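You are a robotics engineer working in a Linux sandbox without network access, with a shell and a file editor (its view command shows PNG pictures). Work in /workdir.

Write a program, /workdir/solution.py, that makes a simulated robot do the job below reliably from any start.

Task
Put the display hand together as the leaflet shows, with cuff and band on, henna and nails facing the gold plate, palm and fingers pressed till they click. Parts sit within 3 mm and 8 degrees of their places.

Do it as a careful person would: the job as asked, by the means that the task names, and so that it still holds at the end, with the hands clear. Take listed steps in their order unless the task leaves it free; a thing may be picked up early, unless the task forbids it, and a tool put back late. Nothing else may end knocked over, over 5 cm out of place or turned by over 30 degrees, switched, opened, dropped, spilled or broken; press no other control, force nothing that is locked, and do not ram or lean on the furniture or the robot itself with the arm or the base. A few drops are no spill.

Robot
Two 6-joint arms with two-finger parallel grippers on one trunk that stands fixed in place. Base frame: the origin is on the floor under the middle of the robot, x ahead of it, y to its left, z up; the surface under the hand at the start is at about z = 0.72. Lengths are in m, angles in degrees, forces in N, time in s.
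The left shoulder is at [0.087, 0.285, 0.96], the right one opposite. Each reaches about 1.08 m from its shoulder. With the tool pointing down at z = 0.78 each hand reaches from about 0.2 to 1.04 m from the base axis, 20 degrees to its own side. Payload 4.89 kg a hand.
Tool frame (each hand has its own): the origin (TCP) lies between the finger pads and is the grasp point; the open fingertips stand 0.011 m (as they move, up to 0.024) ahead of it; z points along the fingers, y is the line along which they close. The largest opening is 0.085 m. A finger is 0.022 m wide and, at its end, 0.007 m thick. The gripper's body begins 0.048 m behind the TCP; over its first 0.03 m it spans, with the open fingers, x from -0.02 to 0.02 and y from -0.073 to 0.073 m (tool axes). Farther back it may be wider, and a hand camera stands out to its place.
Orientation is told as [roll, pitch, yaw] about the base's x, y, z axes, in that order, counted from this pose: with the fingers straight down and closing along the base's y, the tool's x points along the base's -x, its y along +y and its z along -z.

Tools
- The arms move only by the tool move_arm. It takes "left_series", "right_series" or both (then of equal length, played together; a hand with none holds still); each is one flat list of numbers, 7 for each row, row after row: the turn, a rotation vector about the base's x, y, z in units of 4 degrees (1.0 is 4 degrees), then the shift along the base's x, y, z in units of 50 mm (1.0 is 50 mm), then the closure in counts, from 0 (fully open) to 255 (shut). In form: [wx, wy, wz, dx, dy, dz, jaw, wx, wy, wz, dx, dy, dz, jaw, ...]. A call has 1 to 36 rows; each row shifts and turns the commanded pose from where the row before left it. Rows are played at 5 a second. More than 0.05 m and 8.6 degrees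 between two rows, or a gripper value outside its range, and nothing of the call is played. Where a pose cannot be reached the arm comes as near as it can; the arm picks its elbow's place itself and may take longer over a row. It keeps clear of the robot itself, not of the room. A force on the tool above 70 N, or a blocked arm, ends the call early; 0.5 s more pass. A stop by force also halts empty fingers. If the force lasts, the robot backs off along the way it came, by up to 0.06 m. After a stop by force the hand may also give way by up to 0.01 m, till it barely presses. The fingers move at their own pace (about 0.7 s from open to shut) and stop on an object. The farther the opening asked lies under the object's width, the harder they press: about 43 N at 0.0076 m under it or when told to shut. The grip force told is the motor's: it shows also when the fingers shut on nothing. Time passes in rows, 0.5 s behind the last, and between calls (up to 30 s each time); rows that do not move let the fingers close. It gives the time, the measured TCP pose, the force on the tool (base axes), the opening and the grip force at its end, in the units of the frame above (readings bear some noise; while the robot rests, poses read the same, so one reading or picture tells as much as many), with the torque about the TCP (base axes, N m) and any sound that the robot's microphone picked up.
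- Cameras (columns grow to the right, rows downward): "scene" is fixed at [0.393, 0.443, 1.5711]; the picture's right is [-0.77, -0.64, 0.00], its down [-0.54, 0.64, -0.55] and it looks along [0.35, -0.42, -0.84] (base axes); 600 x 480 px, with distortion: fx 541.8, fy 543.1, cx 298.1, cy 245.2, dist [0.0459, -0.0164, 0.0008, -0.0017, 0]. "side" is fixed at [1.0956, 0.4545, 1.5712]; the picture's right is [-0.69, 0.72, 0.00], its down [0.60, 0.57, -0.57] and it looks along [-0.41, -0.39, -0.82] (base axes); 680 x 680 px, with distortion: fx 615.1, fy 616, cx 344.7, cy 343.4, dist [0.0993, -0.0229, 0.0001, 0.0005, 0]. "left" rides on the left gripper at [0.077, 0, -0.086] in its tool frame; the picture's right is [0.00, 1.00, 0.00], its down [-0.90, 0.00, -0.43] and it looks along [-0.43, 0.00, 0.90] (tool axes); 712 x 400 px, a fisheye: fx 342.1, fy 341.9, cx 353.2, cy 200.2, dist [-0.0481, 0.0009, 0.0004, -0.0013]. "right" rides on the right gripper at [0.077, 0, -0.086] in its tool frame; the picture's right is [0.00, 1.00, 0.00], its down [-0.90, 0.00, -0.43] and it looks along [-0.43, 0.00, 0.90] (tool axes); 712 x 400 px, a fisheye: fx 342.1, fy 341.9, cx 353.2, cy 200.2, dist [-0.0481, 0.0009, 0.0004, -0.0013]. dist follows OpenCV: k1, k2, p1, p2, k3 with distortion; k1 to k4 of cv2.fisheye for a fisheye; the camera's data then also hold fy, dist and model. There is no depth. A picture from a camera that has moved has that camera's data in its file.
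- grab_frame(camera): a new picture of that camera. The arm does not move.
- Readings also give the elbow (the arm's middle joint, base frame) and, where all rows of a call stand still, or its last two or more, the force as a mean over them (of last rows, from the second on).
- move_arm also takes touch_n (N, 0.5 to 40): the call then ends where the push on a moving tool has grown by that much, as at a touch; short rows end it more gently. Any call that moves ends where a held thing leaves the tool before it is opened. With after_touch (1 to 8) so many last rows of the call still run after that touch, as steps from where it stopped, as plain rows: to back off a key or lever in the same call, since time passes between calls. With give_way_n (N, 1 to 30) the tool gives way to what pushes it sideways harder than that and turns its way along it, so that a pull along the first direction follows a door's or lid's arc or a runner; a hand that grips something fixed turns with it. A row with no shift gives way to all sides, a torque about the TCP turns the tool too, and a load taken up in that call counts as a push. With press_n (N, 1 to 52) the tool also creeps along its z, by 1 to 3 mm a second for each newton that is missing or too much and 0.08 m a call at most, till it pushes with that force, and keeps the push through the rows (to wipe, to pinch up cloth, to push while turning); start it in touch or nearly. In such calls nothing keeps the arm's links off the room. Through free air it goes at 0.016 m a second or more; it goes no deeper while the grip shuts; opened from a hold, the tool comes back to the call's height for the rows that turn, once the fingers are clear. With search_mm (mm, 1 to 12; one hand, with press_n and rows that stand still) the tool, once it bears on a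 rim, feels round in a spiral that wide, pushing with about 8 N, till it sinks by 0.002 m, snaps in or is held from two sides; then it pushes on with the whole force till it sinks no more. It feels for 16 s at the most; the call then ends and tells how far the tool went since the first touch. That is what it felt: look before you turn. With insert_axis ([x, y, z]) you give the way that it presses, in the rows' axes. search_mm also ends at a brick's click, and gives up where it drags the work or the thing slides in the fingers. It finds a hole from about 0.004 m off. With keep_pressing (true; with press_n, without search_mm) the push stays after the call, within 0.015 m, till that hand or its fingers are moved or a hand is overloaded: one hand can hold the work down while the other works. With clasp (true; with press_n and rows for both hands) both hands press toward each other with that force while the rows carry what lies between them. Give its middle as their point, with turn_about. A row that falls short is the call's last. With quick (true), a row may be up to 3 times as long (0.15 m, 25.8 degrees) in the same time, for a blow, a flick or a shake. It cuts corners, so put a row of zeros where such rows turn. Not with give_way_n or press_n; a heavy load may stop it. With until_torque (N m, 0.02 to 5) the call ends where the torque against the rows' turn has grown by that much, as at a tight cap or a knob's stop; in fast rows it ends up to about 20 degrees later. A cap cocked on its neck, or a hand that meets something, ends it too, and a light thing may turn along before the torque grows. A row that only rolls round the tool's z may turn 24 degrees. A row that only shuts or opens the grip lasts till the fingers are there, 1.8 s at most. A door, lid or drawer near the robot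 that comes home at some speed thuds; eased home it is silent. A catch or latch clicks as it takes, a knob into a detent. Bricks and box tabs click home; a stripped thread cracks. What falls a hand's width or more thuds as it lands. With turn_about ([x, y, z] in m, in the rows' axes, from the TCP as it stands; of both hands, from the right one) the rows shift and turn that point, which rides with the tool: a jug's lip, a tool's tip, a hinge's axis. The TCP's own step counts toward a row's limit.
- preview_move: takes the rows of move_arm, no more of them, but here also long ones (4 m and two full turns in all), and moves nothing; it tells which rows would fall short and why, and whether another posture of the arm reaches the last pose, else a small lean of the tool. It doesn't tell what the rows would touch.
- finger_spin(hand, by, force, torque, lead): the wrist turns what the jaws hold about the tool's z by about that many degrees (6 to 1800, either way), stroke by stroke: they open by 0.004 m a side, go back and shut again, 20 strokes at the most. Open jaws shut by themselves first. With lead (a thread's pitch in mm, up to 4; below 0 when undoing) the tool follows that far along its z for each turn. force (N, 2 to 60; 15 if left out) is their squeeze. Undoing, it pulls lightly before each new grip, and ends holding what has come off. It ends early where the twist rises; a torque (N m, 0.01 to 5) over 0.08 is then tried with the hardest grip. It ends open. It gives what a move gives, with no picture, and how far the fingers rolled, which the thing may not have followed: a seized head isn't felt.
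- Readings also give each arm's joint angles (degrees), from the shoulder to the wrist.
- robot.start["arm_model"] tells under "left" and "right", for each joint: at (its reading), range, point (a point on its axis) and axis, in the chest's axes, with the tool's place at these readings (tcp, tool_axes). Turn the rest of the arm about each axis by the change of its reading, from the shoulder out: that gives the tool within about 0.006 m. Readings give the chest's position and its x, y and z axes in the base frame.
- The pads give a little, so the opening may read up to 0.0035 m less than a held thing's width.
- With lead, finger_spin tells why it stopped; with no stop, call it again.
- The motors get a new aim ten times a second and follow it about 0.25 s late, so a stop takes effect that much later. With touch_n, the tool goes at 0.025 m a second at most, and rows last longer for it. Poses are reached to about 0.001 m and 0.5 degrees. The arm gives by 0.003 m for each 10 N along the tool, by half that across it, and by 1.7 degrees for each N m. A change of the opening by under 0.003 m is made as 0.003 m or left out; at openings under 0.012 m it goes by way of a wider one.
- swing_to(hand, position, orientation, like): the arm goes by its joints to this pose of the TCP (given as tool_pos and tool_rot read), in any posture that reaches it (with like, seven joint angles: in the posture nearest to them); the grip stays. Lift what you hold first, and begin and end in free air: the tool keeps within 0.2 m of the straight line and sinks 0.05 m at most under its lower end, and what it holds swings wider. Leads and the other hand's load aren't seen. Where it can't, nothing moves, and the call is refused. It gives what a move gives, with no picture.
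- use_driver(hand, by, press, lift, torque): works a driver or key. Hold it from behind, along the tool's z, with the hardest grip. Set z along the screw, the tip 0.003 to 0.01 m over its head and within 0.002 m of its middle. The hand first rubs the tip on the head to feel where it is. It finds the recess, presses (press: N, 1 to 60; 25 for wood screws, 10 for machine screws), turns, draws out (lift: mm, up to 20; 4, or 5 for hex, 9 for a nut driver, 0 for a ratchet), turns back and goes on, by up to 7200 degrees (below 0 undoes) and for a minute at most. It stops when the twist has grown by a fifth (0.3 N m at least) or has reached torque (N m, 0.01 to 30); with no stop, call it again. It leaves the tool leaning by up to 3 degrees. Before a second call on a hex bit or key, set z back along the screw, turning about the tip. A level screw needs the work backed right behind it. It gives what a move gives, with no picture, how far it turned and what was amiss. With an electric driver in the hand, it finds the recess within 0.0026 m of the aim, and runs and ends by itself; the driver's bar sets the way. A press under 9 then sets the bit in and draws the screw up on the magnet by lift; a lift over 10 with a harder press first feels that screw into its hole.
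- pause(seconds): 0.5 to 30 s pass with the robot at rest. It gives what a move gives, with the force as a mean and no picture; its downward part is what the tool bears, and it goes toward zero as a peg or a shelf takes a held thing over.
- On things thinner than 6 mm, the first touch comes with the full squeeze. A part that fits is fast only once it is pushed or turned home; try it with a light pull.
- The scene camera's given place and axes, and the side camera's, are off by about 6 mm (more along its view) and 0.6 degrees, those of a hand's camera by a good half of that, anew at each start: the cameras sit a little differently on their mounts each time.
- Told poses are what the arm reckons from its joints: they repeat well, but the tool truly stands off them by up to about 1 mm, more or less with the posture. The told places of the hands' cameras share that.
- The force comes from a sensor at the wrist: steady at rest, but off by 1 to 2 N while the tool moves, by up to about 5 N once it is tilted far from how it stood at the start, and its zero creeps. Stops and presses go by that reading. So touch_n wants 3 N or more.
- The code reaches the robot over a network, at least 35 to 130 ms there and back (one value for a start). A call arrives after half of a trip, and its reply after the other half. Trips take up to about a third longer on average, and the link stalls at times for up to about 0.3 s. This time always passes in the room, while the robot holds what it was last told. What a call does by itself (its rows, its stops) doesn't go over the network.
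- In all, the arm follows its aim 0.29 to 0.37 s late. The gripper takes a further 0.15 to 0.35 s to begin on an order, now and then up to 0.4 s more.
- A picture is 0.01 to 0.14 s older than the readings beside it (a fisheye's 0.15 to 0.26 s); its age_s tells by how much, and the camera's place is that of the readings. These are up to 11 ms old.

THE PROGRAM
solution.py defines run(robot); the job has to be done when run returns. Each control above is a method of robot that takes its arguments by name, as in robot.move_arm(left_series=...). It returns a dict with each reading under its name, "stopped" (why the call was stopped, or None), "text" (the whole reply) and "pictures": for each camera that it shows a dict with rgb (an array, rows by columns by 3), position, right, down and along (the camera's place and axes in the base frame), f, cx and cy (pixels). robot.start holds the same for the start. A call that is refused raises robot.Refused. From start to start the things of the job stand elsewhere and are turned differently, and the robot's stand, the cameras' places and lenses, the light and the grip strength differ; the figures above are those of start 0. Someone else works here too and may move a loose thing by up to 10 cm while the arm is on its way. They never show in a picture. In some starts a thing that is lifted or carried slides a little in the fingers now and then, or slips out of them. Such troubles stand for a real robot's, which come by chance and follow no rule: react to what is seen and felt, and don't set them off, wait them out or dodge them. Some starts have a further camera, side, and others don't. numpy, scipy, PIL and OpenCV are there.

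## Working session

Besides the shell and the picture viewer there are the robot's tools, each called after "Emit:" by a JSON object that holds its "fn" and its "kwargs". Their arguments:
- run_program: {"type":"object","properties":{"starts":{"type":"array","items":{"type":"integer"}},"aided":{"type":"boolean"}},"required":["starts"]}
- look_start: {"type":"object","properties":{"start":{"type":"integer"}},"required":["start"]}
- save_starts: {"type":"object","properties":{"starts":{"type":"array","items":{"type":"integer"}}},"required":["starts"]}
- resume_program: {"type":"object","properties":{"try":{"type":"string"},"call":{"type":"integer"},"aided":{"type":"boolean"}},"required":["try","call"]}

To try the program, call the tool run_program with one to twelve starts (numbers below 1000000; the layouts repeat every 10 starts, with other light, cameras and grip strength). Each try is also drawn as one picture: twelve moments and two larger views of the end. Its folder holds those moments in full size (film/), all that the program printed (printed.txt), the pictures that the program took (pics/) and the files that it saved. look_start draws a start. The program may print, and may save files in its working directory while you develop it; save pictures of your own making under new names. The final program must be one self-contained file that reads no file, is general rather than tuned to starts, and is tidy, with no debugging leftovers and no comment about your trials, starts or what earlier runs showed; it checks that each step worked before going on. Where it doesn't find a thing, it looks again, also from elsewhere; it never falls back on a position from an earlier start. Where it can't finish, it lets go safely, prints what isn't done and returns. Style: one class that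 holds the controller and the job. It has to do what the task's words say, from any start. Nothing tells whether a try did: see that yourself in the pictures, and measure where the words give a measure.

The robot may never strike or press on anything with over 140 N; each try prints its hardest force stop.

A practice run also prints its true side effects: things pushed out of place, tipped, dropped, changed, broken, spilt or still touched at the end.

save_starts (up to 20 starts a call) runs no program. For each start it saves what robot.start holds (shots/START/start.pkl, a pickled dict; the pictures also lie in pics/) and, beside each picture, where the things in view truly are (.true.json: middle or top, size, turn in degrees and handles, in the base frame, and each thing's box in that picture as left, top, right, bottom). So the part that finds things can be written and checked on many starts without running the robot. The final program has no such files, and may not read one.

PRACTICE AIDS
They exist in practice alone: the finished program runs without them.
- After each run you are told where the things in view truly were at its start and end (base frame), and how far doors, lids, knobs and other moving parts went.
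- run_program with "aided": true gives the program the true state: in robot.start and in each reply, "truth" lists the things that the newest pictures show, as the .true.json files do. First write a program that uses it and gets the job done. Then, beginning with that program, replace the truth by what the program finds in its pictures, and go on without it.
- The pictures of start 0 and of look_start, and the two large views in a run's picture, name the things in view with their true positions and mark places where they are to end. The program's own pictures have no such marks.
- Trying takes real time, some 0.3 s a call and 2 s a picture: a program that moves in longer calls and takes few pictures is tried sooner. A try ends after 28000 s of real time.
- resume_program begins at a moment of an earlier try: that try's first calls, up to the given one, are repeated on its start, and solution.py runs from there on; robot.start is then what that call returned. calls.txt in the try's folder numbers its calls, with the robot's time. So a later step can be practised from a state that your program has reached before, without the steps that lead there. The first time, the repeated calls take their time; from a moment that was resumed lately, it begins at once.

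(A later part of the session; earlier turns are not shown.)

```bash
cd /workdir; cat src/i_handle.py
```

```text
    # ---- Picking up, setting down, handing over ----

    def place(self, name):
        if name not in self.placed():
            raise RuntimeError(f"the {name} is not to be seen")
        return self.placed()[name]

    def middle(self, name):
        return apply(self.place(name), self.shapes[name].middle)

    def upright(self, name):
        return self.place(name)[2, 2] > 0.9

    def confirm(self, name, views):
        """Measures a part anew. The last view must show it about where it was."""
        shape, screens = self.shapes[name], self.screens([name])
        pose, _ = self.fit(shape, self.poses[name], views, (4, 4, 0.5, 1.5, 1.5, 5), screens=screens)
        _, share = self.fit(shape, pose, views[-1:], (1,) * 6, (3,), screens)
        self.log("confirm", name, pose, share)
        if share < 0.35:
            raise RuntimeError(f"the {name} is not where it was")
        if name in FINGERS:
            rolled, agreement = self.face_nail(name, pose, views)
            pose = rolled if agreement > 0.5 and shape.round else pose
        self.poses[name] = self.rested(name, pose)

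    def pinch(self, contact, across, up, lean, depth, width):
        """The tool's pose to close across a contact point, with the pads' lowest corner this deep under it."""
        cos, sin = np.cos(np.radians(lean)), abs(np.sin(np.radians(lean)))
        aside = max(0.011 - depth / (cos + sin), 0) * min(abs(lean) / 35, 1)
        back = (depth - (0.011 - aside) * sin) / cos
        return (frame(contact, -up, np.cross(up, across)) @ turn(lean * Y)
                @ shift((np.sign(lean) * aside, 0, back - self.tip(width))))

    @staticmethod
    def fitting_grasp(name):
        """How the right hand holds the palm or a finger to fit it: the tool's pose in the part's frame."""
        if name == "palm":
            return frame((0.024, 0, 0.071), -Z, X)
        if name == "thumb":
            return frame((-0.01, 0, 0.054), -Z, -X)
        return frame((FINGERS[name].length - 3) * MM * Z, -Z, X)

    def grasps(self, name, pose, for_fitting):
        """Ways to take a part at a pose, each with a cost. A direct one leaves room for the fitting grasp."""
        if for_fitting and name not in HOOPS:
            width = WIDTHS.get(name, WIDTHS["shaft"])
            yield Record(pose=pose @ self.fitting_grasp(name), width=width, opening=width + 0.018, cost=0, direct=True)
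        elif pose[2, 2] > 0.9:
            height, depth = HOLDS.get(name, (45, 10))
            width = WIDTHS.get(name, WIDTHS["shaft"])
            flat = name in ("palm", "thumb")
            leans = [0] if for_fitting else [0, 10, -10, 20, -20, 30, -30, 38, -38, 46, -46]
            for yaw, lean in product(range(90, 450, 180 if flat else 15), leans):
                across = pose[:3, :3] @ heading(yaw)
                grasp = self.pinch(apply(pose, height * MM * Z), across, pose[:3, 2], lean, depth * MM, width)
                yield Record(pose=grasp, width=width, opening=width + 0.016, cost=abs(lean) / 10, direct=for_fitting)
        elif name == "palm":
            up = pose[:3, 1] * np.sign(pose[2, 1])
            for x, side, lean in product((-0.021, 0, 0.021), (1, -1), (0, 10, -10)):
                contact, direct = apply(pose, (x, 0, 0.039)) + 0.008 * up, x < 0
                grasp = self.pinch(contact, side * pose[:3, 2], up, lean, 0.004, 0.078)
                yield Record(pose=grasp, width=0.078, opening=WIDE, cost=abs(lean) / 5, direct=direct)
        elif name in FINGERS:
            ways = product((8, 3, 13, 30, 40, 50), (1, -1), (0, 15, 30, -10, -25, -40, 45), (0.014, 0.007))
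            for place, side, lean, spare in ways:
                width = WIDTHS["collar" if place < 16 else "shaft"]
                bone = pose @ turn(-FINGERS[name].bend * (place > 16) * Y, 0.016 * Z)
                axis, direct = bone[:3, 2], place < 16 and -10 <= lean <= 30
                across = unit(np.cross(Z, axis))
                grasp = self.pinch(apply(bone, place * MM * Z), side * across, np.cross(axis, across), -side * lean,
                                   width / 2 - 0.002, width)
                cost = abs(place - 8) / 6 + abs(lean) / 15 + (spare < 0.01) + 0.5 * (grasp[:3, 0] @ axis > 0)
                yield Record(pose=grasp, width=width, opening=width + spare, cost=cost, direct=direct)

    def room_above(self, hand, pose, grasp, balls):
        """The least gap on the way straight down to a pose and while the jaws close there."""
        gap = self.room(hand, pose, grasp.width, balls)
        for rise in (0, 0.015, 0.04, 0.1):
            if gap > 0:
                gap = min(gap, self.room(hand, shift(rise * Z) @ pose, grasp.opening, balls))
        return gap

    def free_grasps(self, hand, name, pose, for_fitting=False):
        """The grasps that the hand can make: first the roomy ones by their cost, then the tight ones."""
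        balls, ranked, tight = self.things([name, "post"] if name == "band" else [name]), [], []
        for grasp in self.grasps(name, pose, for_fitting):
            posture = self.posture(hand, grasp.pose)
            if posture:
                grasp.hand = hand
                grasp.cost += (posture.wrist[2] / 150) ** 2 + 3 * (not grasp.direct)
                grasp.cost += 0.4 * self.tries * self.chance.random()
                ranked.append(grasp)
        for grasp in sorted(ranked, key=lambda grasp: grasp.cost):
            grasp.gap = self.room_above(hand, grasp.pose, grasp, balls)
            if grasp.gap > 3 * MM:
                yield grasp
            elif grasp.gap > 0:
                tight.append(grasp)
        yield from sorted(tight, key=lambda grasp: -grasp.gap)

    def take_hold(self, hand, name, pose, width):
        """Closes the jaws on a part that is at this pose."""
        self.grip(hand, 0)
        self.log("hold", name, self.width(hand), self.force(hand))
        if abs(self.width(hand) - width) > 0.004:
            raise RuntimeError(f"the {hand} hand has no proper hold of the {name}")
        self.held[hand] = Record(name=name, pose=inv(self.tool(hand)) @ pose, width=self.width(hand))

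    def let_go(self, hand, spare=0.014):
        load, self.held[hand] = self.held[hand], None
        pose = self.tool(hand) @ load.pose
        self.grip(hand, load.width + spare)
        return pose

    def pick(self, name, grasp):
        """Comes down over a part, measuring it twice on the way, grips it and lifts it."""
        hand = grasp.hand
        self.park(self.other(hand))
        self.grip(hand, grasp.opening)
        expected, goal, views = self.poses[name], grasp.pose, []
        for rise in (0.1, 0.04):
            self.travel(hand, shift(rise * Z) @ goal)
            views.append(self.look(hand))
            self.confirm(name, views)
            pose = self.poses[name]
            if self.shapes[name].round and not (self.upright(name) and grasp.direct):
                pose = frame(pose[:3, 3], pose[:3, 2], expected[:3, 0])
            goal = pose @ inv(expected) @ grasp.pose
        self.settle(hand, shift(0.035 * Z) @ goal)
        self.glide(hand, goal, 0.004, touch_n=7)
        if self.miss(hand, goal) > 0.003:
            raise RuntimeError(f"something is in the way over the {name}")
        self.take_hold(hand, name, self.poses[name], grasp.width)
        if not self.nudge(hand, 0.03 * Z, 0.005, touch_n=30 if name == "stand" else 6):
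            self.glide(hand, goal)
            raise RuntimeError(f"the {name} doesn't come loose")
        self.note_holder(name)
        del self.poses[name]

    def levelled(self, name, pose):
        """The resting pose, over the origin, that comes nearest to how a part is turned now."""
        if name in HOOPS:
            up = Z
        elif name in FINGERS and name != "thumb" and abs(pose[2, 2]) < 0.7:
            up = unit(pose[2, :3] * [1, 1, 0]) - 0.035 * Z
        else:
            up = max((rest[2, :3] for rest, _ in self.rests(name)), key=lambda up: up @ pose[2, :3])
        level = np.eye(4)
        level[:3, :3] = Rotation.align_vectors([Z], [pose[:3, :3] @ up])[0].as_matrix() @ pose[:3, :3]
        level = level @ shift(-self.shapes[name].middle)
        return shift(-apply(level, self.shapes[name].skin)[:, 2].min() * Z) @ level

    def handy(self, name, pose):
        """Whether a part can go on to its fitting from this pose: by the right hand if upright, else by the left."""
        upright = pose[2, 2] > 0.9
        return any(grasp.direct for grasp in self.free_grasps("right" if upright else "left", name, pose, upright))

    def free_places(self, name, pose):
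        """Clear and handy resting poses for a part, the best first; the bench is kept for the stand."""
        level = self.levelled(name, pose)
        radius = norm(apply(level, self.shapes[name].skin)[:, :2], axis=1).max()
        spots = np.pad(self.grid((0.3, -0.05), (0.8, 0.34), 0.02).reshape(-1, 2), ((0, 0), (0, 1)))
        gaps = cKDTree(self.things([name])[:, :2]).query(spots[:, :2])[0] - radius
        costs = from_bench = norm(spots[:, :2] - BENCH, axis=1)
        if name != "stand":
            costs = norm(spots[:, :2] - SHELF, axis=1) - 5 * np.minimum(gaps, 0.06) + 3 * (from_bench < radius + 0.14)
        costs = costs + (gaps < 0.025) + (self.stretch("right", spots) > 0.83) * (4 if name in HOOPS else 1)
        spots = spots[gaps > 0.008][np.argsort(costs[gaps > 0.008])]
        facing = 180 - np.degrees(np.arctan2(level[1, 0], level[0, 0]))
        for first, yaw in product(range(0, 120, 20), (0, 45, -45, 90, -90, 135, -135, 180)):
            for spot in spots[first:first + 20:5]:
                place = shift(spot + self.level(name, spot) * Z) @ turn((facing + yaw) * Z) @ level
                if name == "stand" or self.handy(name, place):
                    yield place

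    def set_down(self, hand, goal):
        """Lowers the load till it rests. A jolt on the way feels like a touch, so an early stop is tried again."""
        load = self.held[hand]
        self.travel(hand, shift(0.05 * Z) @ goal, 0.04)
        for _ in range(3):
            if (self.tool(hand) - goal)[2, 3] > 0.004:
                self.glide(hand, shift(-0.01 * Z) @ goal, 0.002, touch_n=5)
        self.log("set_down", load.name, (self.tool(hand) - goal)[:3, 3] / MM)
        self.let_go(hand)
        self.poses[load.name] = self.rested(load.name, goal @ load.pose)
        self.nudge(hand, 0.08 * Z)

    def carry_near(self, name):
        """Brings a part to where both hands can work on it."""
        grasps = self.fetching_grasps(name, 30)
        pose, balls = self.poses[name], self.things([name])
        for place in self.free_places(name, pose):
            for grasp in grasps:
                goal = place @ inv(pose) @ grasp.pose
                if self.room_above(grasp.hand, goal, grasp, balls) > 3 * MM:
                    self.pick(name, grasp)
                    return self.set_down(grasp.hand, goal)
        raise RuntimeError(f"no way to bring the {name} near")

    def put_away(self, hand):
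        """Sets down what a hand holds at any clear place."""
        load, balls = self.held[hand], self.things()
        grasp = Record(width=load.width, opening=load.width + 0.014)
        self.park(self.other(hand))
        for place in self.free_places(load.name, frame((0, 0, 0), -Z, -X) @ load.pose):
            goal = place @ inv(load.pose)
            if self.room_above(hand, goal, grasp, balls) > 3 * MM:
                return self.set_down(hand, goal)
        raise RuntimeError(f"no place to set the {load.name} down")

    def meeting_places(self, name):
        """Poses in the air where the right hand can take what the left one holds, the easiest first."""
        load, grasp, balls = self.held["left"], self.fitting_grasp(name), self.things()
        ranked = []
        for x, y, height, azimuth, dip, roll in product((0.56, 0.63), (0.03, 0.1), (0.15, 0.2), range(-180, -29, 30),
                                                        (-15, -35, -55), range(0, 360, 30)):
            pose = frame((x, y, self.table + height), heading(azimuth, dip), Z) @ turn(roll * Z)
            postures = [self.posture("left", pose @ inv(load.pose)), self.posture("right", pose @ grasp)]
            if all(postures):
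                strain = sum(norm((posture.wrist - (0, 90, 0)) / (60, 50, 130)) ** 4 for posture in postures)
                ranked.append((strain + 4 * height, pose))
        for _, pose in sorted(ranked, key=lambda each: each[0])[:300]:
            giving, taking = pose @ inv(load.pose), pose @ grasp
            left = np.vstack([balls, self.arm_balls("left", giving, load.width)])
            if (all(self.room("left", giving @ shift(-back * Z), WIDE, balls, load, 0.04) > 0.02
                    and self.room("right", taking @ shift(-back * Z), WIDE, balls, None, 0.04) > 0.02
                    for back in (0, 0.07)) and self.room("right", taking @ shift(-0.03 * Z), 0.04, left) > 0.005):
                yield pose

    def hand_over(self, name):
        """The right hand takes the palm or a finger from the left one, the way it is to be fitted."""
        shape, load, grasp = self.shapes[name], self.held["left"], self.fitting_grasp(name)
        width = WIDTHS.get(name, WIDTHS["shaft"])
        self.grip("right", width + 0.03)
        for _ in range(3):
            for pose in islice(self.meeting_places(name), 0, 40, 8):
                if (self.reach("left", pose @ inv(load.pose), 0.04)
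                        and self.reach("right", pose @ grasp @ shift(-0.06 * Z), 0.04)):
                    break
            else:
                break
            views = [self.look(hand) for hand in HANDS]
            pose = self.refit("left", views)
            if name in FINGERS:
                pose, _ = self.face_nail(name, pose, views)
            load.pose = inv(self.tool("left")) @ pose
            if not self.reach("right", pose @ grasp @ shift(-0.042 * Z), 0.04):
                self.park("right")
                continue
            views[1] = self.look("right")
            pose, _ = self.fit(shape, pose, views[1:], (1, 1, 1, 0.3, 0.3, 0.3), (5, 3))
            if name in FINGERS:
                pose, _ = self.face_nail(name, pose, views[1:])
            self.grip("right", width + 0.016)
            self.glide("right", pose @ grasp, 0.005, touch_n=8)
            if self.miss("right", pose @ grasp) > 0.004:
                raise RuntimeError(f"the right hand met the {name} on its way")
            self.settle("right", pose @ grasp)
            self.take_hold("right", name, pose, width)
            self.let_go("left")
            return self.glide("left", self.tool("left") @ shift(-0.07 * Z))
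        raise RuntimeError(f"no place to hand the {name} over")

    def refit(self, hand, views):
        """Measures the part in a hand, which may have slid or swung in the jaws."""
        load, tool = self.held[hand], self.tool(hand)
        swings, slack = (7, -7, 16, -16), (5,) * 6
        if load.name == "band":
            # The pads hide most of the band, but they also keep it level and midway between them.
            swings, slack, load.pose[1, 3] = (), (2, FIXED, 2, FIXED, FIXED, FIXED), 0
        guesses = [tool @ load.pose @ shift(slide * Z) for slide in (0, 0.007, -0.007)]
        guesses += [tool @ turn(swing * Y, 0.016 * Z) @ load.pose for swing in swings]
        shape, screens = self.shapes[load.name], self.screens()
        fits = [self.fit(shape, guess, views, slack, (12, 8, 5, 3), screens) for guess in guesses]
        pose, share = fits[np.argmax([share + 0.03 * (number == 0) for number, (_, share) in enumerate(fits)])]
        self.log("refit", load.name, pose, np.array([each[1] for each in fits]), (pose - tool @ load.pose)[:3, 3] / MM)
        if share < 0.3:
            raise RuntimeError(f"the {load.name} is not to be made out in the {hand} hand")
        return pose

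    def take(self, name):
        """Gets a part into the right hand, the way it is to be fitted."""
        for _ in range(4):
            grasp = next(self.free_grasps("right", name, self.place(name), True), None) if self.upright(name) else None
            if grasp:
                return self.pick(name, grasp)
            grasp = self.fetching_grasps(name, 1)[0]
            if grasp.direct and grasp.hand == "left":
                self.pick(name, grasp)
                return self.hand_over(name)
            self.carry_near(name)
        raise RuntimeError(f"no way to take the {name}")

    # ---- Getting at a part that lies too far away or too close to something ----

    def fetching_grasps(self, name, count):
        """Some grasps, by the left hand if it can; till there is one, the part is drawn nearer and into the open."""
        for _ in range(8):
            for hand in HANDS:
                grasps = list(islice(self.free_grasps(hand, name, self.place(name)), count))
                if grasps:
                    return grasps
            if name in HOOPS and not self.upright(name):
                self.topple(name)
            elif stroke := next((stroke for hand in HANDS for stroke in self.strokes(hand, name)), None):
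                self.drag(*stroke)
            elif self.stretch("left", self.middle(name)) > 1 and self.off_board(self.middle(name)) < 0:
                self.pull_board()
            else:
                break
            self.survey()
        raise RuntimeError(f"the {name} stays out of reach")

    def stances(self, hand, point):
        """Poses of the tool with the lowest edge of its shut fingertips at a point."""
        for aside, lean in product((0, 60, -60, 120, -120, 180), (0, 35, 43, 50, -35)):
            yield self.pinch(point, heading(self.bearing(hand, point) + 90 + aside), Z, -lean, 0, 0)

    def push(self, hand, name, opening, start, end):
        """Comes down beside a thing and pushes it with the fingers. False where the hand has no room for that."""
        for share, rise in product(np.linspace(0, 1, 9), (0, 0.025)):
            stop = shift(share * (end - start)[:3, 3] + rise * Z) @ start
            if self.room(hand, stop, opening, self.things([name] if share else [])) < 3 * MM:
                return False
        self.park(self.other(hand))
        self.grip(hand, opening)
        if not self.reach(hand, shift(0.05 * Z) @ start):
            return False
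        if not self.glide(hand, start, 0.005, touch_n=7):
            raise RuntimeError(f"something is in the way beside the {name}")
        self.glide(hand, end, 0.003, touch_n=30)
        return True

    def topple(self, name):
        """Pushes over a hoop that stands on its edge, if it can toward the side with more room."""
        self.park("right")
        self.confirm(name, [self.look_at("left", self.middle(name), self.bearing("left", self.middle(name)), 65, 0.2)])
        radius, middle, axis = self.shapes[name].high[0], self.middle(name), unit(self.place(name)[:3, 2] * [1, 1, 0])
        around = cKDTree(self.things([name])[:, :3])
        ways = sorted((radius * axis, -radius * axis), key=lambda way: -around.query(middle + 1.4 * way)[0])
        for way, hand in product(ways, HANDS):
            for pose in self.stances(hand, middle + 0.45 * radius * Z):
                if self.push(hand, name, 0, shift(-way - 0.015 * unit(way)) @ pose, shift(0.6 * way) @ pose):
                    return self.nudge(hand, 0.04 * Z)
        raise RuntimeError(f"no room to push the {name} over")

    def presses(self, hand, skin, balls):
        """Points on top of a part, each with a pose in which the shut fingertips can press on it."""
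        top = skin[skin[:, 2] > skin[:, 2].max() - 1.5 * MM]
        cover = cKDTree(top).query_ball_point(top, 0.008, return_length=True)
        top = top[cover > 0.6 * cover.max()]
        for contact in top[::len(top) // 150 + 1]:
            for pose in self.stances(hand, contact):
                if all(self.room(hand, shift(rise * Z) @ pose, 0, balls) > 2 * MM for rise in (0.03, 0)):
                    yield contact, pose
                    break

    def strokes(self, hand, name):
        """Ways to drag a part under the fingertips, the best first: the hand, its pose as it touches, and the shift."""
        skin, balls = apply(self.place(name), self.shapes[name].skin), self.things([name])
        around = balls[(balls[:, 2] > self.level(name, skin).max() + MM) & (balls[:, 2] < skin[:, 2].max() + 0.01)]
        low, tall = cKDTree(around[:, :2]), cKDTree(balls[balls[:, 2] > self.table + 0.04, :2])
        presses = list(self.presses(hand, skin, balls))

        def unease(way):
            gap, headroom = (tree.query((skin + way)[::4, :2])[0].min() for tree in (low, tall))
            far = max(self.stretch("left", skin.mean(0) + way) - 0.85, 0)
            return far + 0.3 * max(0.03 - gap, 0) + 0.3 * max(0.08 - headroom, 0), gap

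        before, tightest = unease(np.zeros(3))
        ranked = []
        for azimuth in range(0, 360, 10):
            for length in np.arange(0.005, 0.125, 0.005):
                after, gap = unease(length * heading(azimuth))
                if gap < min(tightest - MM, 0.005):
                    break
                for contact, pose in presses:
                    off_centre = norm((contact - skin.mean(0) - 0.012 * heading(azimuth))[:2])
                    gain = before - after - length * (0.05 + 300 * off_centre * length)
                    ranked.append((gain, pose, length * heading(azimuth)))
        for gain, pose, way in sorted(ranked, key=lambda each: -each[0])[:2000]:
            stops = (shift(share * way + rise * Z) @ pose for share, rise in product((1, 0.5), (0, 0.03)))
            if gain > MM and all(self.room(hand, stop, 0, balls) > 2 * MM for stop in stops):
                yield hand, pose, way

    def drag(self, hand, pose, way):
        self.park(self.other(hand))
        self.grip(hand, 0)
        self.travel(hand, shift(0.03 * Z) @ pose)
        self.glide(hand, shift(-0.005 * Z) @ pose, 0.002, touch_n=4)
        self.log("drag", (self.tool(hand) - pose)[:3, 3] / MM, way / MM, self.force(hand))
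        self.nudge(hand, -0.004 * Z)
        self.nudge(hand, way, 0.005)
        self.log("dragged", (self.tool(hand) - pose)[:3, 3] / MM, self.force(hand))
        self.nudge(hand, 0.035 * Z)

    def pull_board(self):
        """Draws the board a little nearer by the band's post, without taking it out of its place."""
        leeway = 0.042 - norm((self.board.pose - self.board.home)[:3, 3])
        grasp = next(self.free_grasps("left", "post", self.place("post")), None)
        if leeway < 0.005 or not grasp:
            raise RuntimeError("the board can't be drawn nearer")
        self.park("right")
        self.grip("left", grasp.opening)
        self.travel("left", shift(0.04 * Z) @ grasp.pose)
        self.glide("left", grasp.pose, 0.004, touch_n=7)
        self.take_hold("left", "post", self.poses["post"], grasp.width)
        self.nudge("left", -leeway * heading(self.bearing("left", grasp.pose[:3, 3]) - 8), 0.003)
        self.log("pulled", leeway, (self.tool("left") - grasp.pose)[:3, 3] / MM, self.force("left"))
        self.let_go("left")
        self.nudge("left", 0.05 * Z)
```

```bash
cd /workdir; cat src/e_motion.py src/f_move.py src/d_vision.py
```

```text
    # ---- The arms: kinematics, room to move, paths ----

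    def tool(self, hand):
        pose, angles = shift(self.reading[hand + "_tool_pos"]), self.reading[hand + "_tool_rot"]
        pose[:3, :3] = Rotation.from_euler("xyz", angles, degrees=True).as_matrix() * [-1, 1, -1]
        return pose

    def width(self, hand):
        return float(np.clip(self.reading[hand + "_gripper_width"], 0, WIDE))

    def force(self, hand):
        return np.array(self.reading[hand + "_ft_force"], float)

    @staticmethod
    def other(hand):
        return HANDS[hand == "left"]

    @staticmethod
    def posture(hand, pose):
        """The wrist's three angles and the links (start, end, radius) with the elbow up; None where out of reach."""
        pose = MIRROR[hand] @ pose @ MIRROR[hand]
        across, _, ahead, place = pose[:3].T
        flange = place - 0.242 * ahead - ARM_FOOT
        if norm(flange[:2]) < 0.2:
            return None
        swing = np.degrees(np.arctan2(flange[1], flange[0]) + np.arcsin(0.134 / norm(flange[:2])))
        out, side = heading(swing), heading(swing + 90)
        dip = np.degrees(np.arctan2(-ahead @ out, -ahead[2]))
        axis = heading(swing, dip)
        wrist = flange - 0.1 * axis + 0.134 * side
        fold = (wrist @ wrist - 0.425 ** 2 - 0.392 ** 2) / (2 * 0.425 * 0.392)
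        if not -0.9 < fold < 0.99:
            return None
        elbow = np.arccos(fold)
        lift = np.degrees(np.arctan2(wrist @ out, wrist[2]) - np.arctan2(0.392 * np.sin(elbow), 0.425 + 0.392 * fold))
        yaw = np.degrees(np.arccos(np.clip(-ahead @ side, -1, 1)))
        roll = np.degrees(np.arctan2(across @ np.cross(ahead, axis), -across @ axis))
        if abs(roll) > 168 or not 15 < yaw < 165 or not -60 < lift + np.degrees(elbow) - dip < 265:
            return None
        bend = 0.425 * heading(swing, lift - 90)
        links = [(-0.138 * side, bend - 0.138 * side, 0.065), (bend - 0.15 * side, bend, 0.065),
                 (bend - 0.007 * side, wrist - 0.007 * side, 0.048),
                 (wrist + 0.015 * side, wrist - 0.134 * side, 0.048),
                 (flange - 0.125 * axis, flange, 0.048), (flange - 0.025 * ahead, flange + 0.05 * ahead, 0.045)]
        ends = apply(MIRROR[hand], np.array([link[:2] for link in links]) + ARM_FOOT)
        return Record(wrist=np.array([dip, yaw, roll]), ends=ends, radii=np.array([link[2] for link in links]))

    @staticmethod
    def pose_from_wrist(hand, place, wrist):
        """The tool's pose at a place with the wrist at these angles."""
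        place = apply(MIRROR[hand], place)
        dip, (yaw, roll) = wrist[0], np.radians(wrist[1:])
        x, y, _ = place - ARM_FOOT
        swing = np.degrees(np.arctan2(y, x) + np.arcsin(np.clip((0.134 + 0.242 * np.cos(yaw)) / np.hypot(x, y), -1, 1)))
        axis = heading(swing, dip)
        ahead = heading(swing, dip + 90) * np.sin(yaw) - heading(swing + 90) * np.cos(yaw)
        across = np.cross(ahead, axis) * np.sin(roll) - axis * np.cos(roll)
        return MIRROR[hand] @ frame(place, ahead, across) @ MIRROR[hand]

    @staticmethod
    def balls(points, radius=0.0):
        points = np.reshape(points, (-1, 3))
        return np.column_stack([points, np.broadcast_to(radius, len(points))])

    def link_balls(self, posture, count=6):
        ends = posture.ends[:count]
        return self.balls(np.linspace(ends[:, 0], ends[:, 1], 12, axis=1), np.repeat(posture.radii[:count], 12))

    def arm_balls(self, hand, pose, width):
        """An arm and its gripper as balls (x, y, z, radius)."""
        boxes = self.gripper_boxes(width)
        grid = np.array(list(product((0, 0.5, 1), (0, 0.5, 1), (0, 0.33, 0.67, 1))))
        gripper = self.balls(apply(pose, boxes[:, :1] + grid * np.diff(boxes, axis=1)))
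        posture = self.posture(hand, pose)
        return np.vstack([gripper, self.link_balls(posture)]) if posture else gripper

    def placed(self, but=()):
        """The poses of the parts on the table and on the stand, by name."""
        riders = {name: self.poses["stand"] @ pose for name, pose in self.fitted.items() if "stand" in self.poses}
        return {name: pose for name, pose in {**self.poses, **riders}.items() if name not in but}

    def things(self, but=()):
        """All that stands on the table, as balls."""
        placed = [*self.placed([*but, *self.fitted] if "stand" in but else but).items()]
        placed += [("peg", pose) for pose in self.pegs]
        return np.vstack([self.clutter] + [self.balls(apply(pose, self.shapes[name].skin)) for name, pose in placed])

    def obstacles(self, hand, but=()):
        other = self.other(hand)
        balls = [self.things(but), self.arm_balls(other, self.tool(other), self.width(other))]
        load = self.held[other]
        if load and load.name not in but:
            balls.append(self.balls(apply(self.tool(other) @ load.pose, self.shapes[load.name].skin)))
        return np.vstack(balls)

    @staticmethod
    def box_gap(pose, boxes, balls, limit=0.05):
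        """The least gap between boxes, given in a frame at pose, and balls; no more than limit."""
        points = apply(inv(pose), balls[:, :3])
        reach = limit + balls[:, 3:]
        near = ((points > boxes[:, 0].min(0) - reach) & (points < boxes[:, 1].max(0) + reach)).all(1)
        outside = np.maximum(boxes[:, :1] - points[near], points[near] - boxes[:, 1:])
        gaps = norm(np.maximum(outside, 0), axis=2) + np.minimum(outside.max(2), 0) - balls[near, 3]
        return gaps.min(initial=limit)

    def bodies(self, pose, width, load):
        """The gripper and its load, each as a frame and boxes in it."""
        bodies = [(pose, self.gripper_boxes(width))]
        if load:
            bodies.append((pose @ load.pose, np.array([[self.shapes[load.name].low, self.shapes[load.name].high]])))
        return bodies

    def headroom(self, pose, width, load=None):
        """How high over the table the lowest point of the gripper and its load is."""
        bodies = self.bodies(pose, width, load)
        return min(at[2, 3] + (boxes * at[2, :3]).min(1).sum(1).min() for at, boxes in bodies) - self.table

    def room(self, hand, pose, width, balls, load=None, height=-0.002):
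        """The least gap that the arm, its gripper and its load leave at a pose; the links count as 15 mm thicker."""
        posture = self.posture(hand, pose)
        if not posture or self.headroom(pose, width, load) < height:
            return -1.0
        around = np.vstack([balls, self.link_balls(posture, 3)])
        gaps = [self.box_gap(*body, around) for body in self.bodies(pose, width, load)]
        for (start, end), radius in zip(posture.ends, posture.radii + 0.015):
            bottom = min(start[2], end[2]) - radius
            high = balls[balls[:, 2] + balls[:, 3] > bottom - 0.05]
            share = np.clip((high[:, :3] - start) @ (end - start) / np.sum((end - start) ** 2), 0, 1)
            gap = norm(high[:, :3] - start - share[:, None] * (end - start), axis=1) - high[:, 3] - radius
            gaps.append(gap.min(initial=bottom - self.table))
        return min(gaps)

    def sweep(self, hand, stations):
        """Poses, a row apart, through stations (place and wrist angles)."""
        poses = []
        for start, end in zip(stations, stations[1:]):
            count = int(norm(end[:3] - start[:3]) / 0.03 + norm(end[3:] - start[3:]) / 8) + 1
            between = np.linspace(start, end, count + 1)[1:]
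            poses += [self.pose_from_wrist(hand, *np.split(station, 2)) for station in between]
        return poses

    def routes(self, hand, goal, height):
        """Paths to the goal that touch nothing: straight, over the top, then by random detours."""
        here, width, load, balls = self.tool(hand), self.width(hand), self.held[hand], self.obstacles(hand)
        _, lift, _, elbow, bow, yaw, roll = self.reading[hand + "_joint angles"]
        start = np.array([*here[:3, 3], lift + elbow - bow, yaw, roll])
        end = np.array([*goal[:3, 3], *self.posture(hand, goal).wrist])
        places = np.array([start[:3], end[:3]])
        gaps = np.array([self.room(hand, pose, width, balls, load, -1) for pose in (here, goal)]).clip(-0.005)
        heights = np.array([self.headroom(pose, width, load) for pose in (here, goal)])

        def free(pose):
            away = norm(places - pose[:3, 3], axis=1)
            if gaps[0] <= -0.005 and not self.posture(hand, pose):
                return away[0] < 0.12
            floor = min(height, *(heights - 0.002 + 0.4 * away))
            return self.room(hand, pose, width, balls, load, floor) > min(0.018, *(gaps - 0.002 + 0.15 * away))

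        rises = [np.array([0, 0, rise, 0, 0, 0]) for rise in (0.04, 0.1, 0.18)]
        detours = [[]] + [[start + a * rise, end + b * rise] for rise in rises for a, b in ((1, 1), (1, 0), (0, 1))]
        scatter = np.random.default_rng(0).normal(size=(150, 2, 6)) * [0.1, 0.1, 0.06, 25, 20, 25] + rises[1]
        detours += list(np.linspace(start, end, 4)[1:3] + scatter * np.linspace(0.4, 1.4, 150)[:, None, None])
        for detour in detours:
            poses = self.sweep(hand, [start, *detour, end])
            if all(free(pose) for first in (2, 0, 1, 3) for pose in poses[first::4]):
                yield poses

    # ---- Moving ----

    def call(self, control, **arguments):
        self.reading = getattr(self.robot, control)(**arguments)
        self.clicked |= any(sound in str(self.reading.get("heard")) for sound in ("snap", "click"))
        for hand, load in self.held.items():
            if load and self.width(hand) < load.width - 0.006:
                self.held[hand] = None
                raise RuntimeError(f"the {load.name} slipped out of the {hand} hand")

    def rows(self, hand, poses, step, spin_step=8.4):
        rows, last = [], self.tool(hand)
        for pose in poses:
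            spin, way = turn_between(last, pose), pose[:3, 3] - last[:3, 3]
            count = int(max(norm(spin) / spin_step, norm(way) / step)) + 1
            rows += [[*spin / count / 4, *way / count / 0.05, self.closure[hand]]] * count
            last = pose
        return rows

    def play(self, hand, rows, **guard):
        """Plays rows to their end, or to a touch where the guard asks for that."""
        for first in range(0, len(rows), 36):
            self.call("move_arm", **{hand + "_series": np.ravel(rows[first:first + 36]).tolist()}, **guard)
            if self.reading["stopped"] and not guard:
                raise RuntimeError(self.reading["stopped"])
            if self.reading["stopped"]:
                return False
        return True

    def allowed(self, hand, poses):
        """Whether the robot itself expects to get through these poses."""
        rows = self.rows(hand, poses[::-(len(poses) // 36 + 1)][::-1], step=4, spin_step=360)
        return "fall short" not in self.robot.preview_move(**{hand + "_series": np.ravel(rows).tolist()})["text"]

    def glide(self, hand, goal, step=0.015, **guard):
        return self.play(hand, self.rows(hand, [goal], step), **guard)

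    def nudge(self, hand, way, step=0.015, **guard):
        return self.glide(hand, shift(way) @ self.tool(hand), step, **guard)

    def miss(self, hand, goal):
        return norm(self.tool(hand)[:3, 3] - goal[:3, 3])

    def settle(self, hand, goal):
        for _ in range(4):
            if self.miss(hand, goal) < 0.15 * MM and norm(turn_between(self.tool(hand), goal)) < 0.2:
                break
            self.play(hand, self.rows(hand, [goal] * 3, 0.01, 5))

    def reach(self, hand, goal, height=0.09):
        """Goes to the goal, at least height over the table and slowly with a load. False where there is no way."""
        if not self.posture(hand, goal):
            return False
        for poses in islice(self.routes(hand, goal, height), 4):
            if self.allowed(hand, poses):
                self.play(hand, self.rows(hand, poses + [goal] * 2, 0.016 if self.held[hand] else 0.045))
                if self.miss(hand, goal) > 0.01:
                    raise RuntimeError(f"the {hand} arm fell short")
                return True
        return False

    def travel(self, hand, goal, height=0.09):
        if not self.reach(hand, goal, height):
            raise RuntimeError(f"no clear way for the {hand} arm")

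    def park(self, hand):
        goal = MIRROR[hand] @ frame((0.42, 0.5, self.table + 0.33), -Z, -X) @ MIRROR[hand]
        if self.miss(hand, goal) > 0.02:
            self.travel(hand, goal)

    def grip(self, hand, opening):
        closure = float(np.interp(opening, OPENINGS, CLOSURES).round())
        if closure != self.closure[hand]:
            self.closure[hand] = closure
            self.play(hand, [[0] * 6 + [closure]] * 4)

    # ---- Measuring in pictures ----

    @staticmethod
    def project(view, points):
        x, y, z = np.moveaxis(apply(inv(view.pose), points), -1, 0)
        radius = np.hypot(x, y) + 1e-12
        angle = np.arctan2(radius, z)
        scale = angle * np.polyval([*view.dist[::-1], 1], angle ** 2) / radius
        return np.stack([x * scale, y * scale], -1) * view.focal + view.centre

    @staticmethod
    def rays(view, pixels):
        """Unit rays through pixels, in the camera's axes."""
        flat = (pixels - view.centre) / view.focal
        angle = radius = norm(flat, axis=-1, keepdims=True) + 1e-12
        for _ in range(8):
            angle = radius / np.polyval([*view.dist[::-1], 1], angle ** 2)
        return np.concatenate([flat * np.sin(angle) / radius, np.cos(angle)], -1)

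    @staticmethod
    def colours(view, pixels):
        return cv2.remap(view.image, pixels.astype(np.float32), None, cv2.INTER_LINEAR)

    @staticmethod
    def warmth(colours):
        """Red against blue, which shade hardly changes: high for wood and gold, low for felt."""
        return np.log((colours[..., 0] + 6) / (colours[..., 2] + 6))

    @staticmethod
    def blondness(colours):
        """Like warmth, but low also for the stand's dark wood."""
        return np.log(colours + 6) @ (-1, 3, -2)

    @staticmethod
    def framed(view, pixels, border=4):
        inside = (pixels > border) & (pixels < np.array(view.image.shape[1::-1]) - border - 1)
        return inside.all(-1) & (norm(pixels - view.centre, axis=-1) < view.focal[0] - border)

    @staticmethod
    def hidden(eye, points, triangles, slack=0.7 * MM):
        """Which points lie behind one of the triangles, seen from the eye."""
        sight = points - eye
        sight = (sight - slack * unit(sight)).astype(np.float32)
        a, b, c = np.moveaxis(triangles - eye, 1, 0)
        walls = np.stack([np.cross(b, c), np.cross(c, a), np.cross(a, b)])
        volume = np.sum(a * walls[0], 1)
        facing = volume < -1e-14
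        weights = (walls[:, facing] / volume[facing, None]).astype(np.float32) @ sight.T
        return ((weights.min(0) > 0) & (weights.sum(0) > 1)).any(0)

    def outline(self, view, shape, pose, screens):
        """The edge points that a view shows, their pixels, the way across them and the finishes on that way."""
        eye = view.pose[:3, 3]
        front = np.einsum("nij,nj->ni", shape.normals, apply(inv(pose), eye) - shape.points) > 0
        convex = np.sum(np.cross(shape.normals[:, 0], shape.normals[:, 1]) * shape.tangents, 1) > 0
        drawn = front.all(1) & (shape.finishes[:, 0] != shape.finishes[:, 1])
        chosen = np.flatnonzero(drawn | ((front[:, 0] != front[:, 1]) & convex))
        points = apply(pose, shape.points[chosen])
        pixels = self.project(view, points)
        along = self.project(view, points + MM * shape.tangents[chosen] @ pose[:3, :3].T) - pixels
        finishes = np.where(front[chosen], shape.finishes[chosen], -1)
        triangles = np.vstack([apply(pose, shape.triangles), view.screens, *screens])
        seen = self.framed(view, pixels) & ~self.hidden(eye, points, triangles)
        spans = np.minimum(norm(along, axis=1) * shape.lengths[chosen] / MM / 4, 1)
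        return points[seen], pixels[seen], (unit(along)[:, ::-1] * [-1, 1])[seen], finishes[seen], spans[seen]

    def edges_across(self, view, pixels, across, finishes, reach):
        """The offsets (pixels) of the picture's edges on the way across each edge point, and how well they suit it."""
        steps = np.arange(-reach - 1.5, reach + 1.6, 0.5)
        colours = self.colours(view, pixels[:, None] + steps[:, None] * across[:, None])
        red, green, blue = np.moveaxis(colours[:, 2:] - colours[:, :-2], -1, 0)
        light = (red + green + blue) / 3
        strength = np.sqrt(0.4 * light ** 2 + (red - blue) ** 2 + (green - (red + blue) / 2) ** 2)
        before, peak, after = strength[:, :-2], strength[:, 1:-1], strength[:, 2:]
        offsets = steps[2:-2] + np.clip(0.25 * (before - after) / (before - 2 * peak + after - 1e-6), -0.5, 0.5)
        warming = self.warmth(colours[:, 4:]) - self.warmth(colours[:, :-4])
        warm = np.isin(finishes, (WOOD, LIT, MARK)).astype(float)
        shade = np.select([finishes == MARK, finishes == LIT], [-1.0, 1.0]) * warm.all(1, keepdims=True)
        suits = np.clip(1 + 12 * (np.diff(warm) * warming - 0.06), 0.2, 1) ** np.abs(np.diff(warm))
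        suits *= np.diff(shade) * light[:, 1:-1] >= 0
        contrast = suits * peak / (colours[:, 2:-2].mean(-1) + 25) * ((peak >= before) & (peak > after))
        rank = contrast / (contrast.max(1, keepdims=True) + 1e-9)
        return offsets, contrast ** 2 / (contrast ** 2 + 0.04 ** 2) * np.sqrt(rank)

    def fit(self, shape, guess, views, slack=(5, 5, 5, 8, 8, 8), reaches=(9, 5, 3), screens=(), focus=None):
        """Moves a shape till its edges lie on the pictures' edges. Returns its pose and the share of edges found.

        slack is how far (mm, degrees; base axes) the guess may be off; edges near the focus count the most.
        """
        pose, share = guess, 0.0
        prior = np.diag(1 / np.square(slack, dtype=float))
        prior[3:, 3:] += 1e4 * shape.round * np.outer(guess[:3, 2], guess[:3, 2])
        for reach in reaches:
            middle = apply(pose, shape.middle)
            found = []
            for view in views:
                points, pixels, across, finishes, spans = self.outline(view, shape, pose, screens)
                if len(points) < 5:
                    continue
                drifts = [(self.project(view, points + 0.1 * MM * axis) - pixels) / 0.1 for axis in (X, Y, Z)]
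                slope = np.sum(drifts * across, 2).T
                slope = np.hstack([slope, np.radians(np.cross((points - middle) / MM, slope))])
                if focus is not None:
                    spans = spans / (1 + (norm(points - focus, axis=1) / 0.02) ** 2)
                found.append((slope, spans, *self.edges_across(view, pixels, across, finishes, reach)))
            if not found:
                return guess, 0.0
            slope, spans, offsets, merit = map(np.concatenate, zip(*found))
            gone = np.concatenate([(middle - apply(guess, shape.middle)) / MM, turn_between(guess, pose)])
            step = np.zeros(6)
            for spread in np.geomspace(0.6 * reach, max(0.15 * reach, 0.7), 7):
                belief = merit * np.exp(-0.5 * ((offsets - (slope @ step)[:, None]) / spread) ** 2)
                total = belief.sum(1) + 1e-9
                weighted = slope.T * (spans * total / (total + 0.25))
                pull = weighted @ (np.sum(belief * offsets, 1) / total)
                step = np.linalg.solve(weighted @ slope + prior, pull - prior @ gone)
            pose = shift(step[:3] * MM) @ turn(step[3:], middle) @ pose
            match = merit * np.exp(-0.5 * (offsets - (slope @ step)[:, None]) ** 2)
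            share = np.average(match.max(1), weights=spans)
        return pose, share
```

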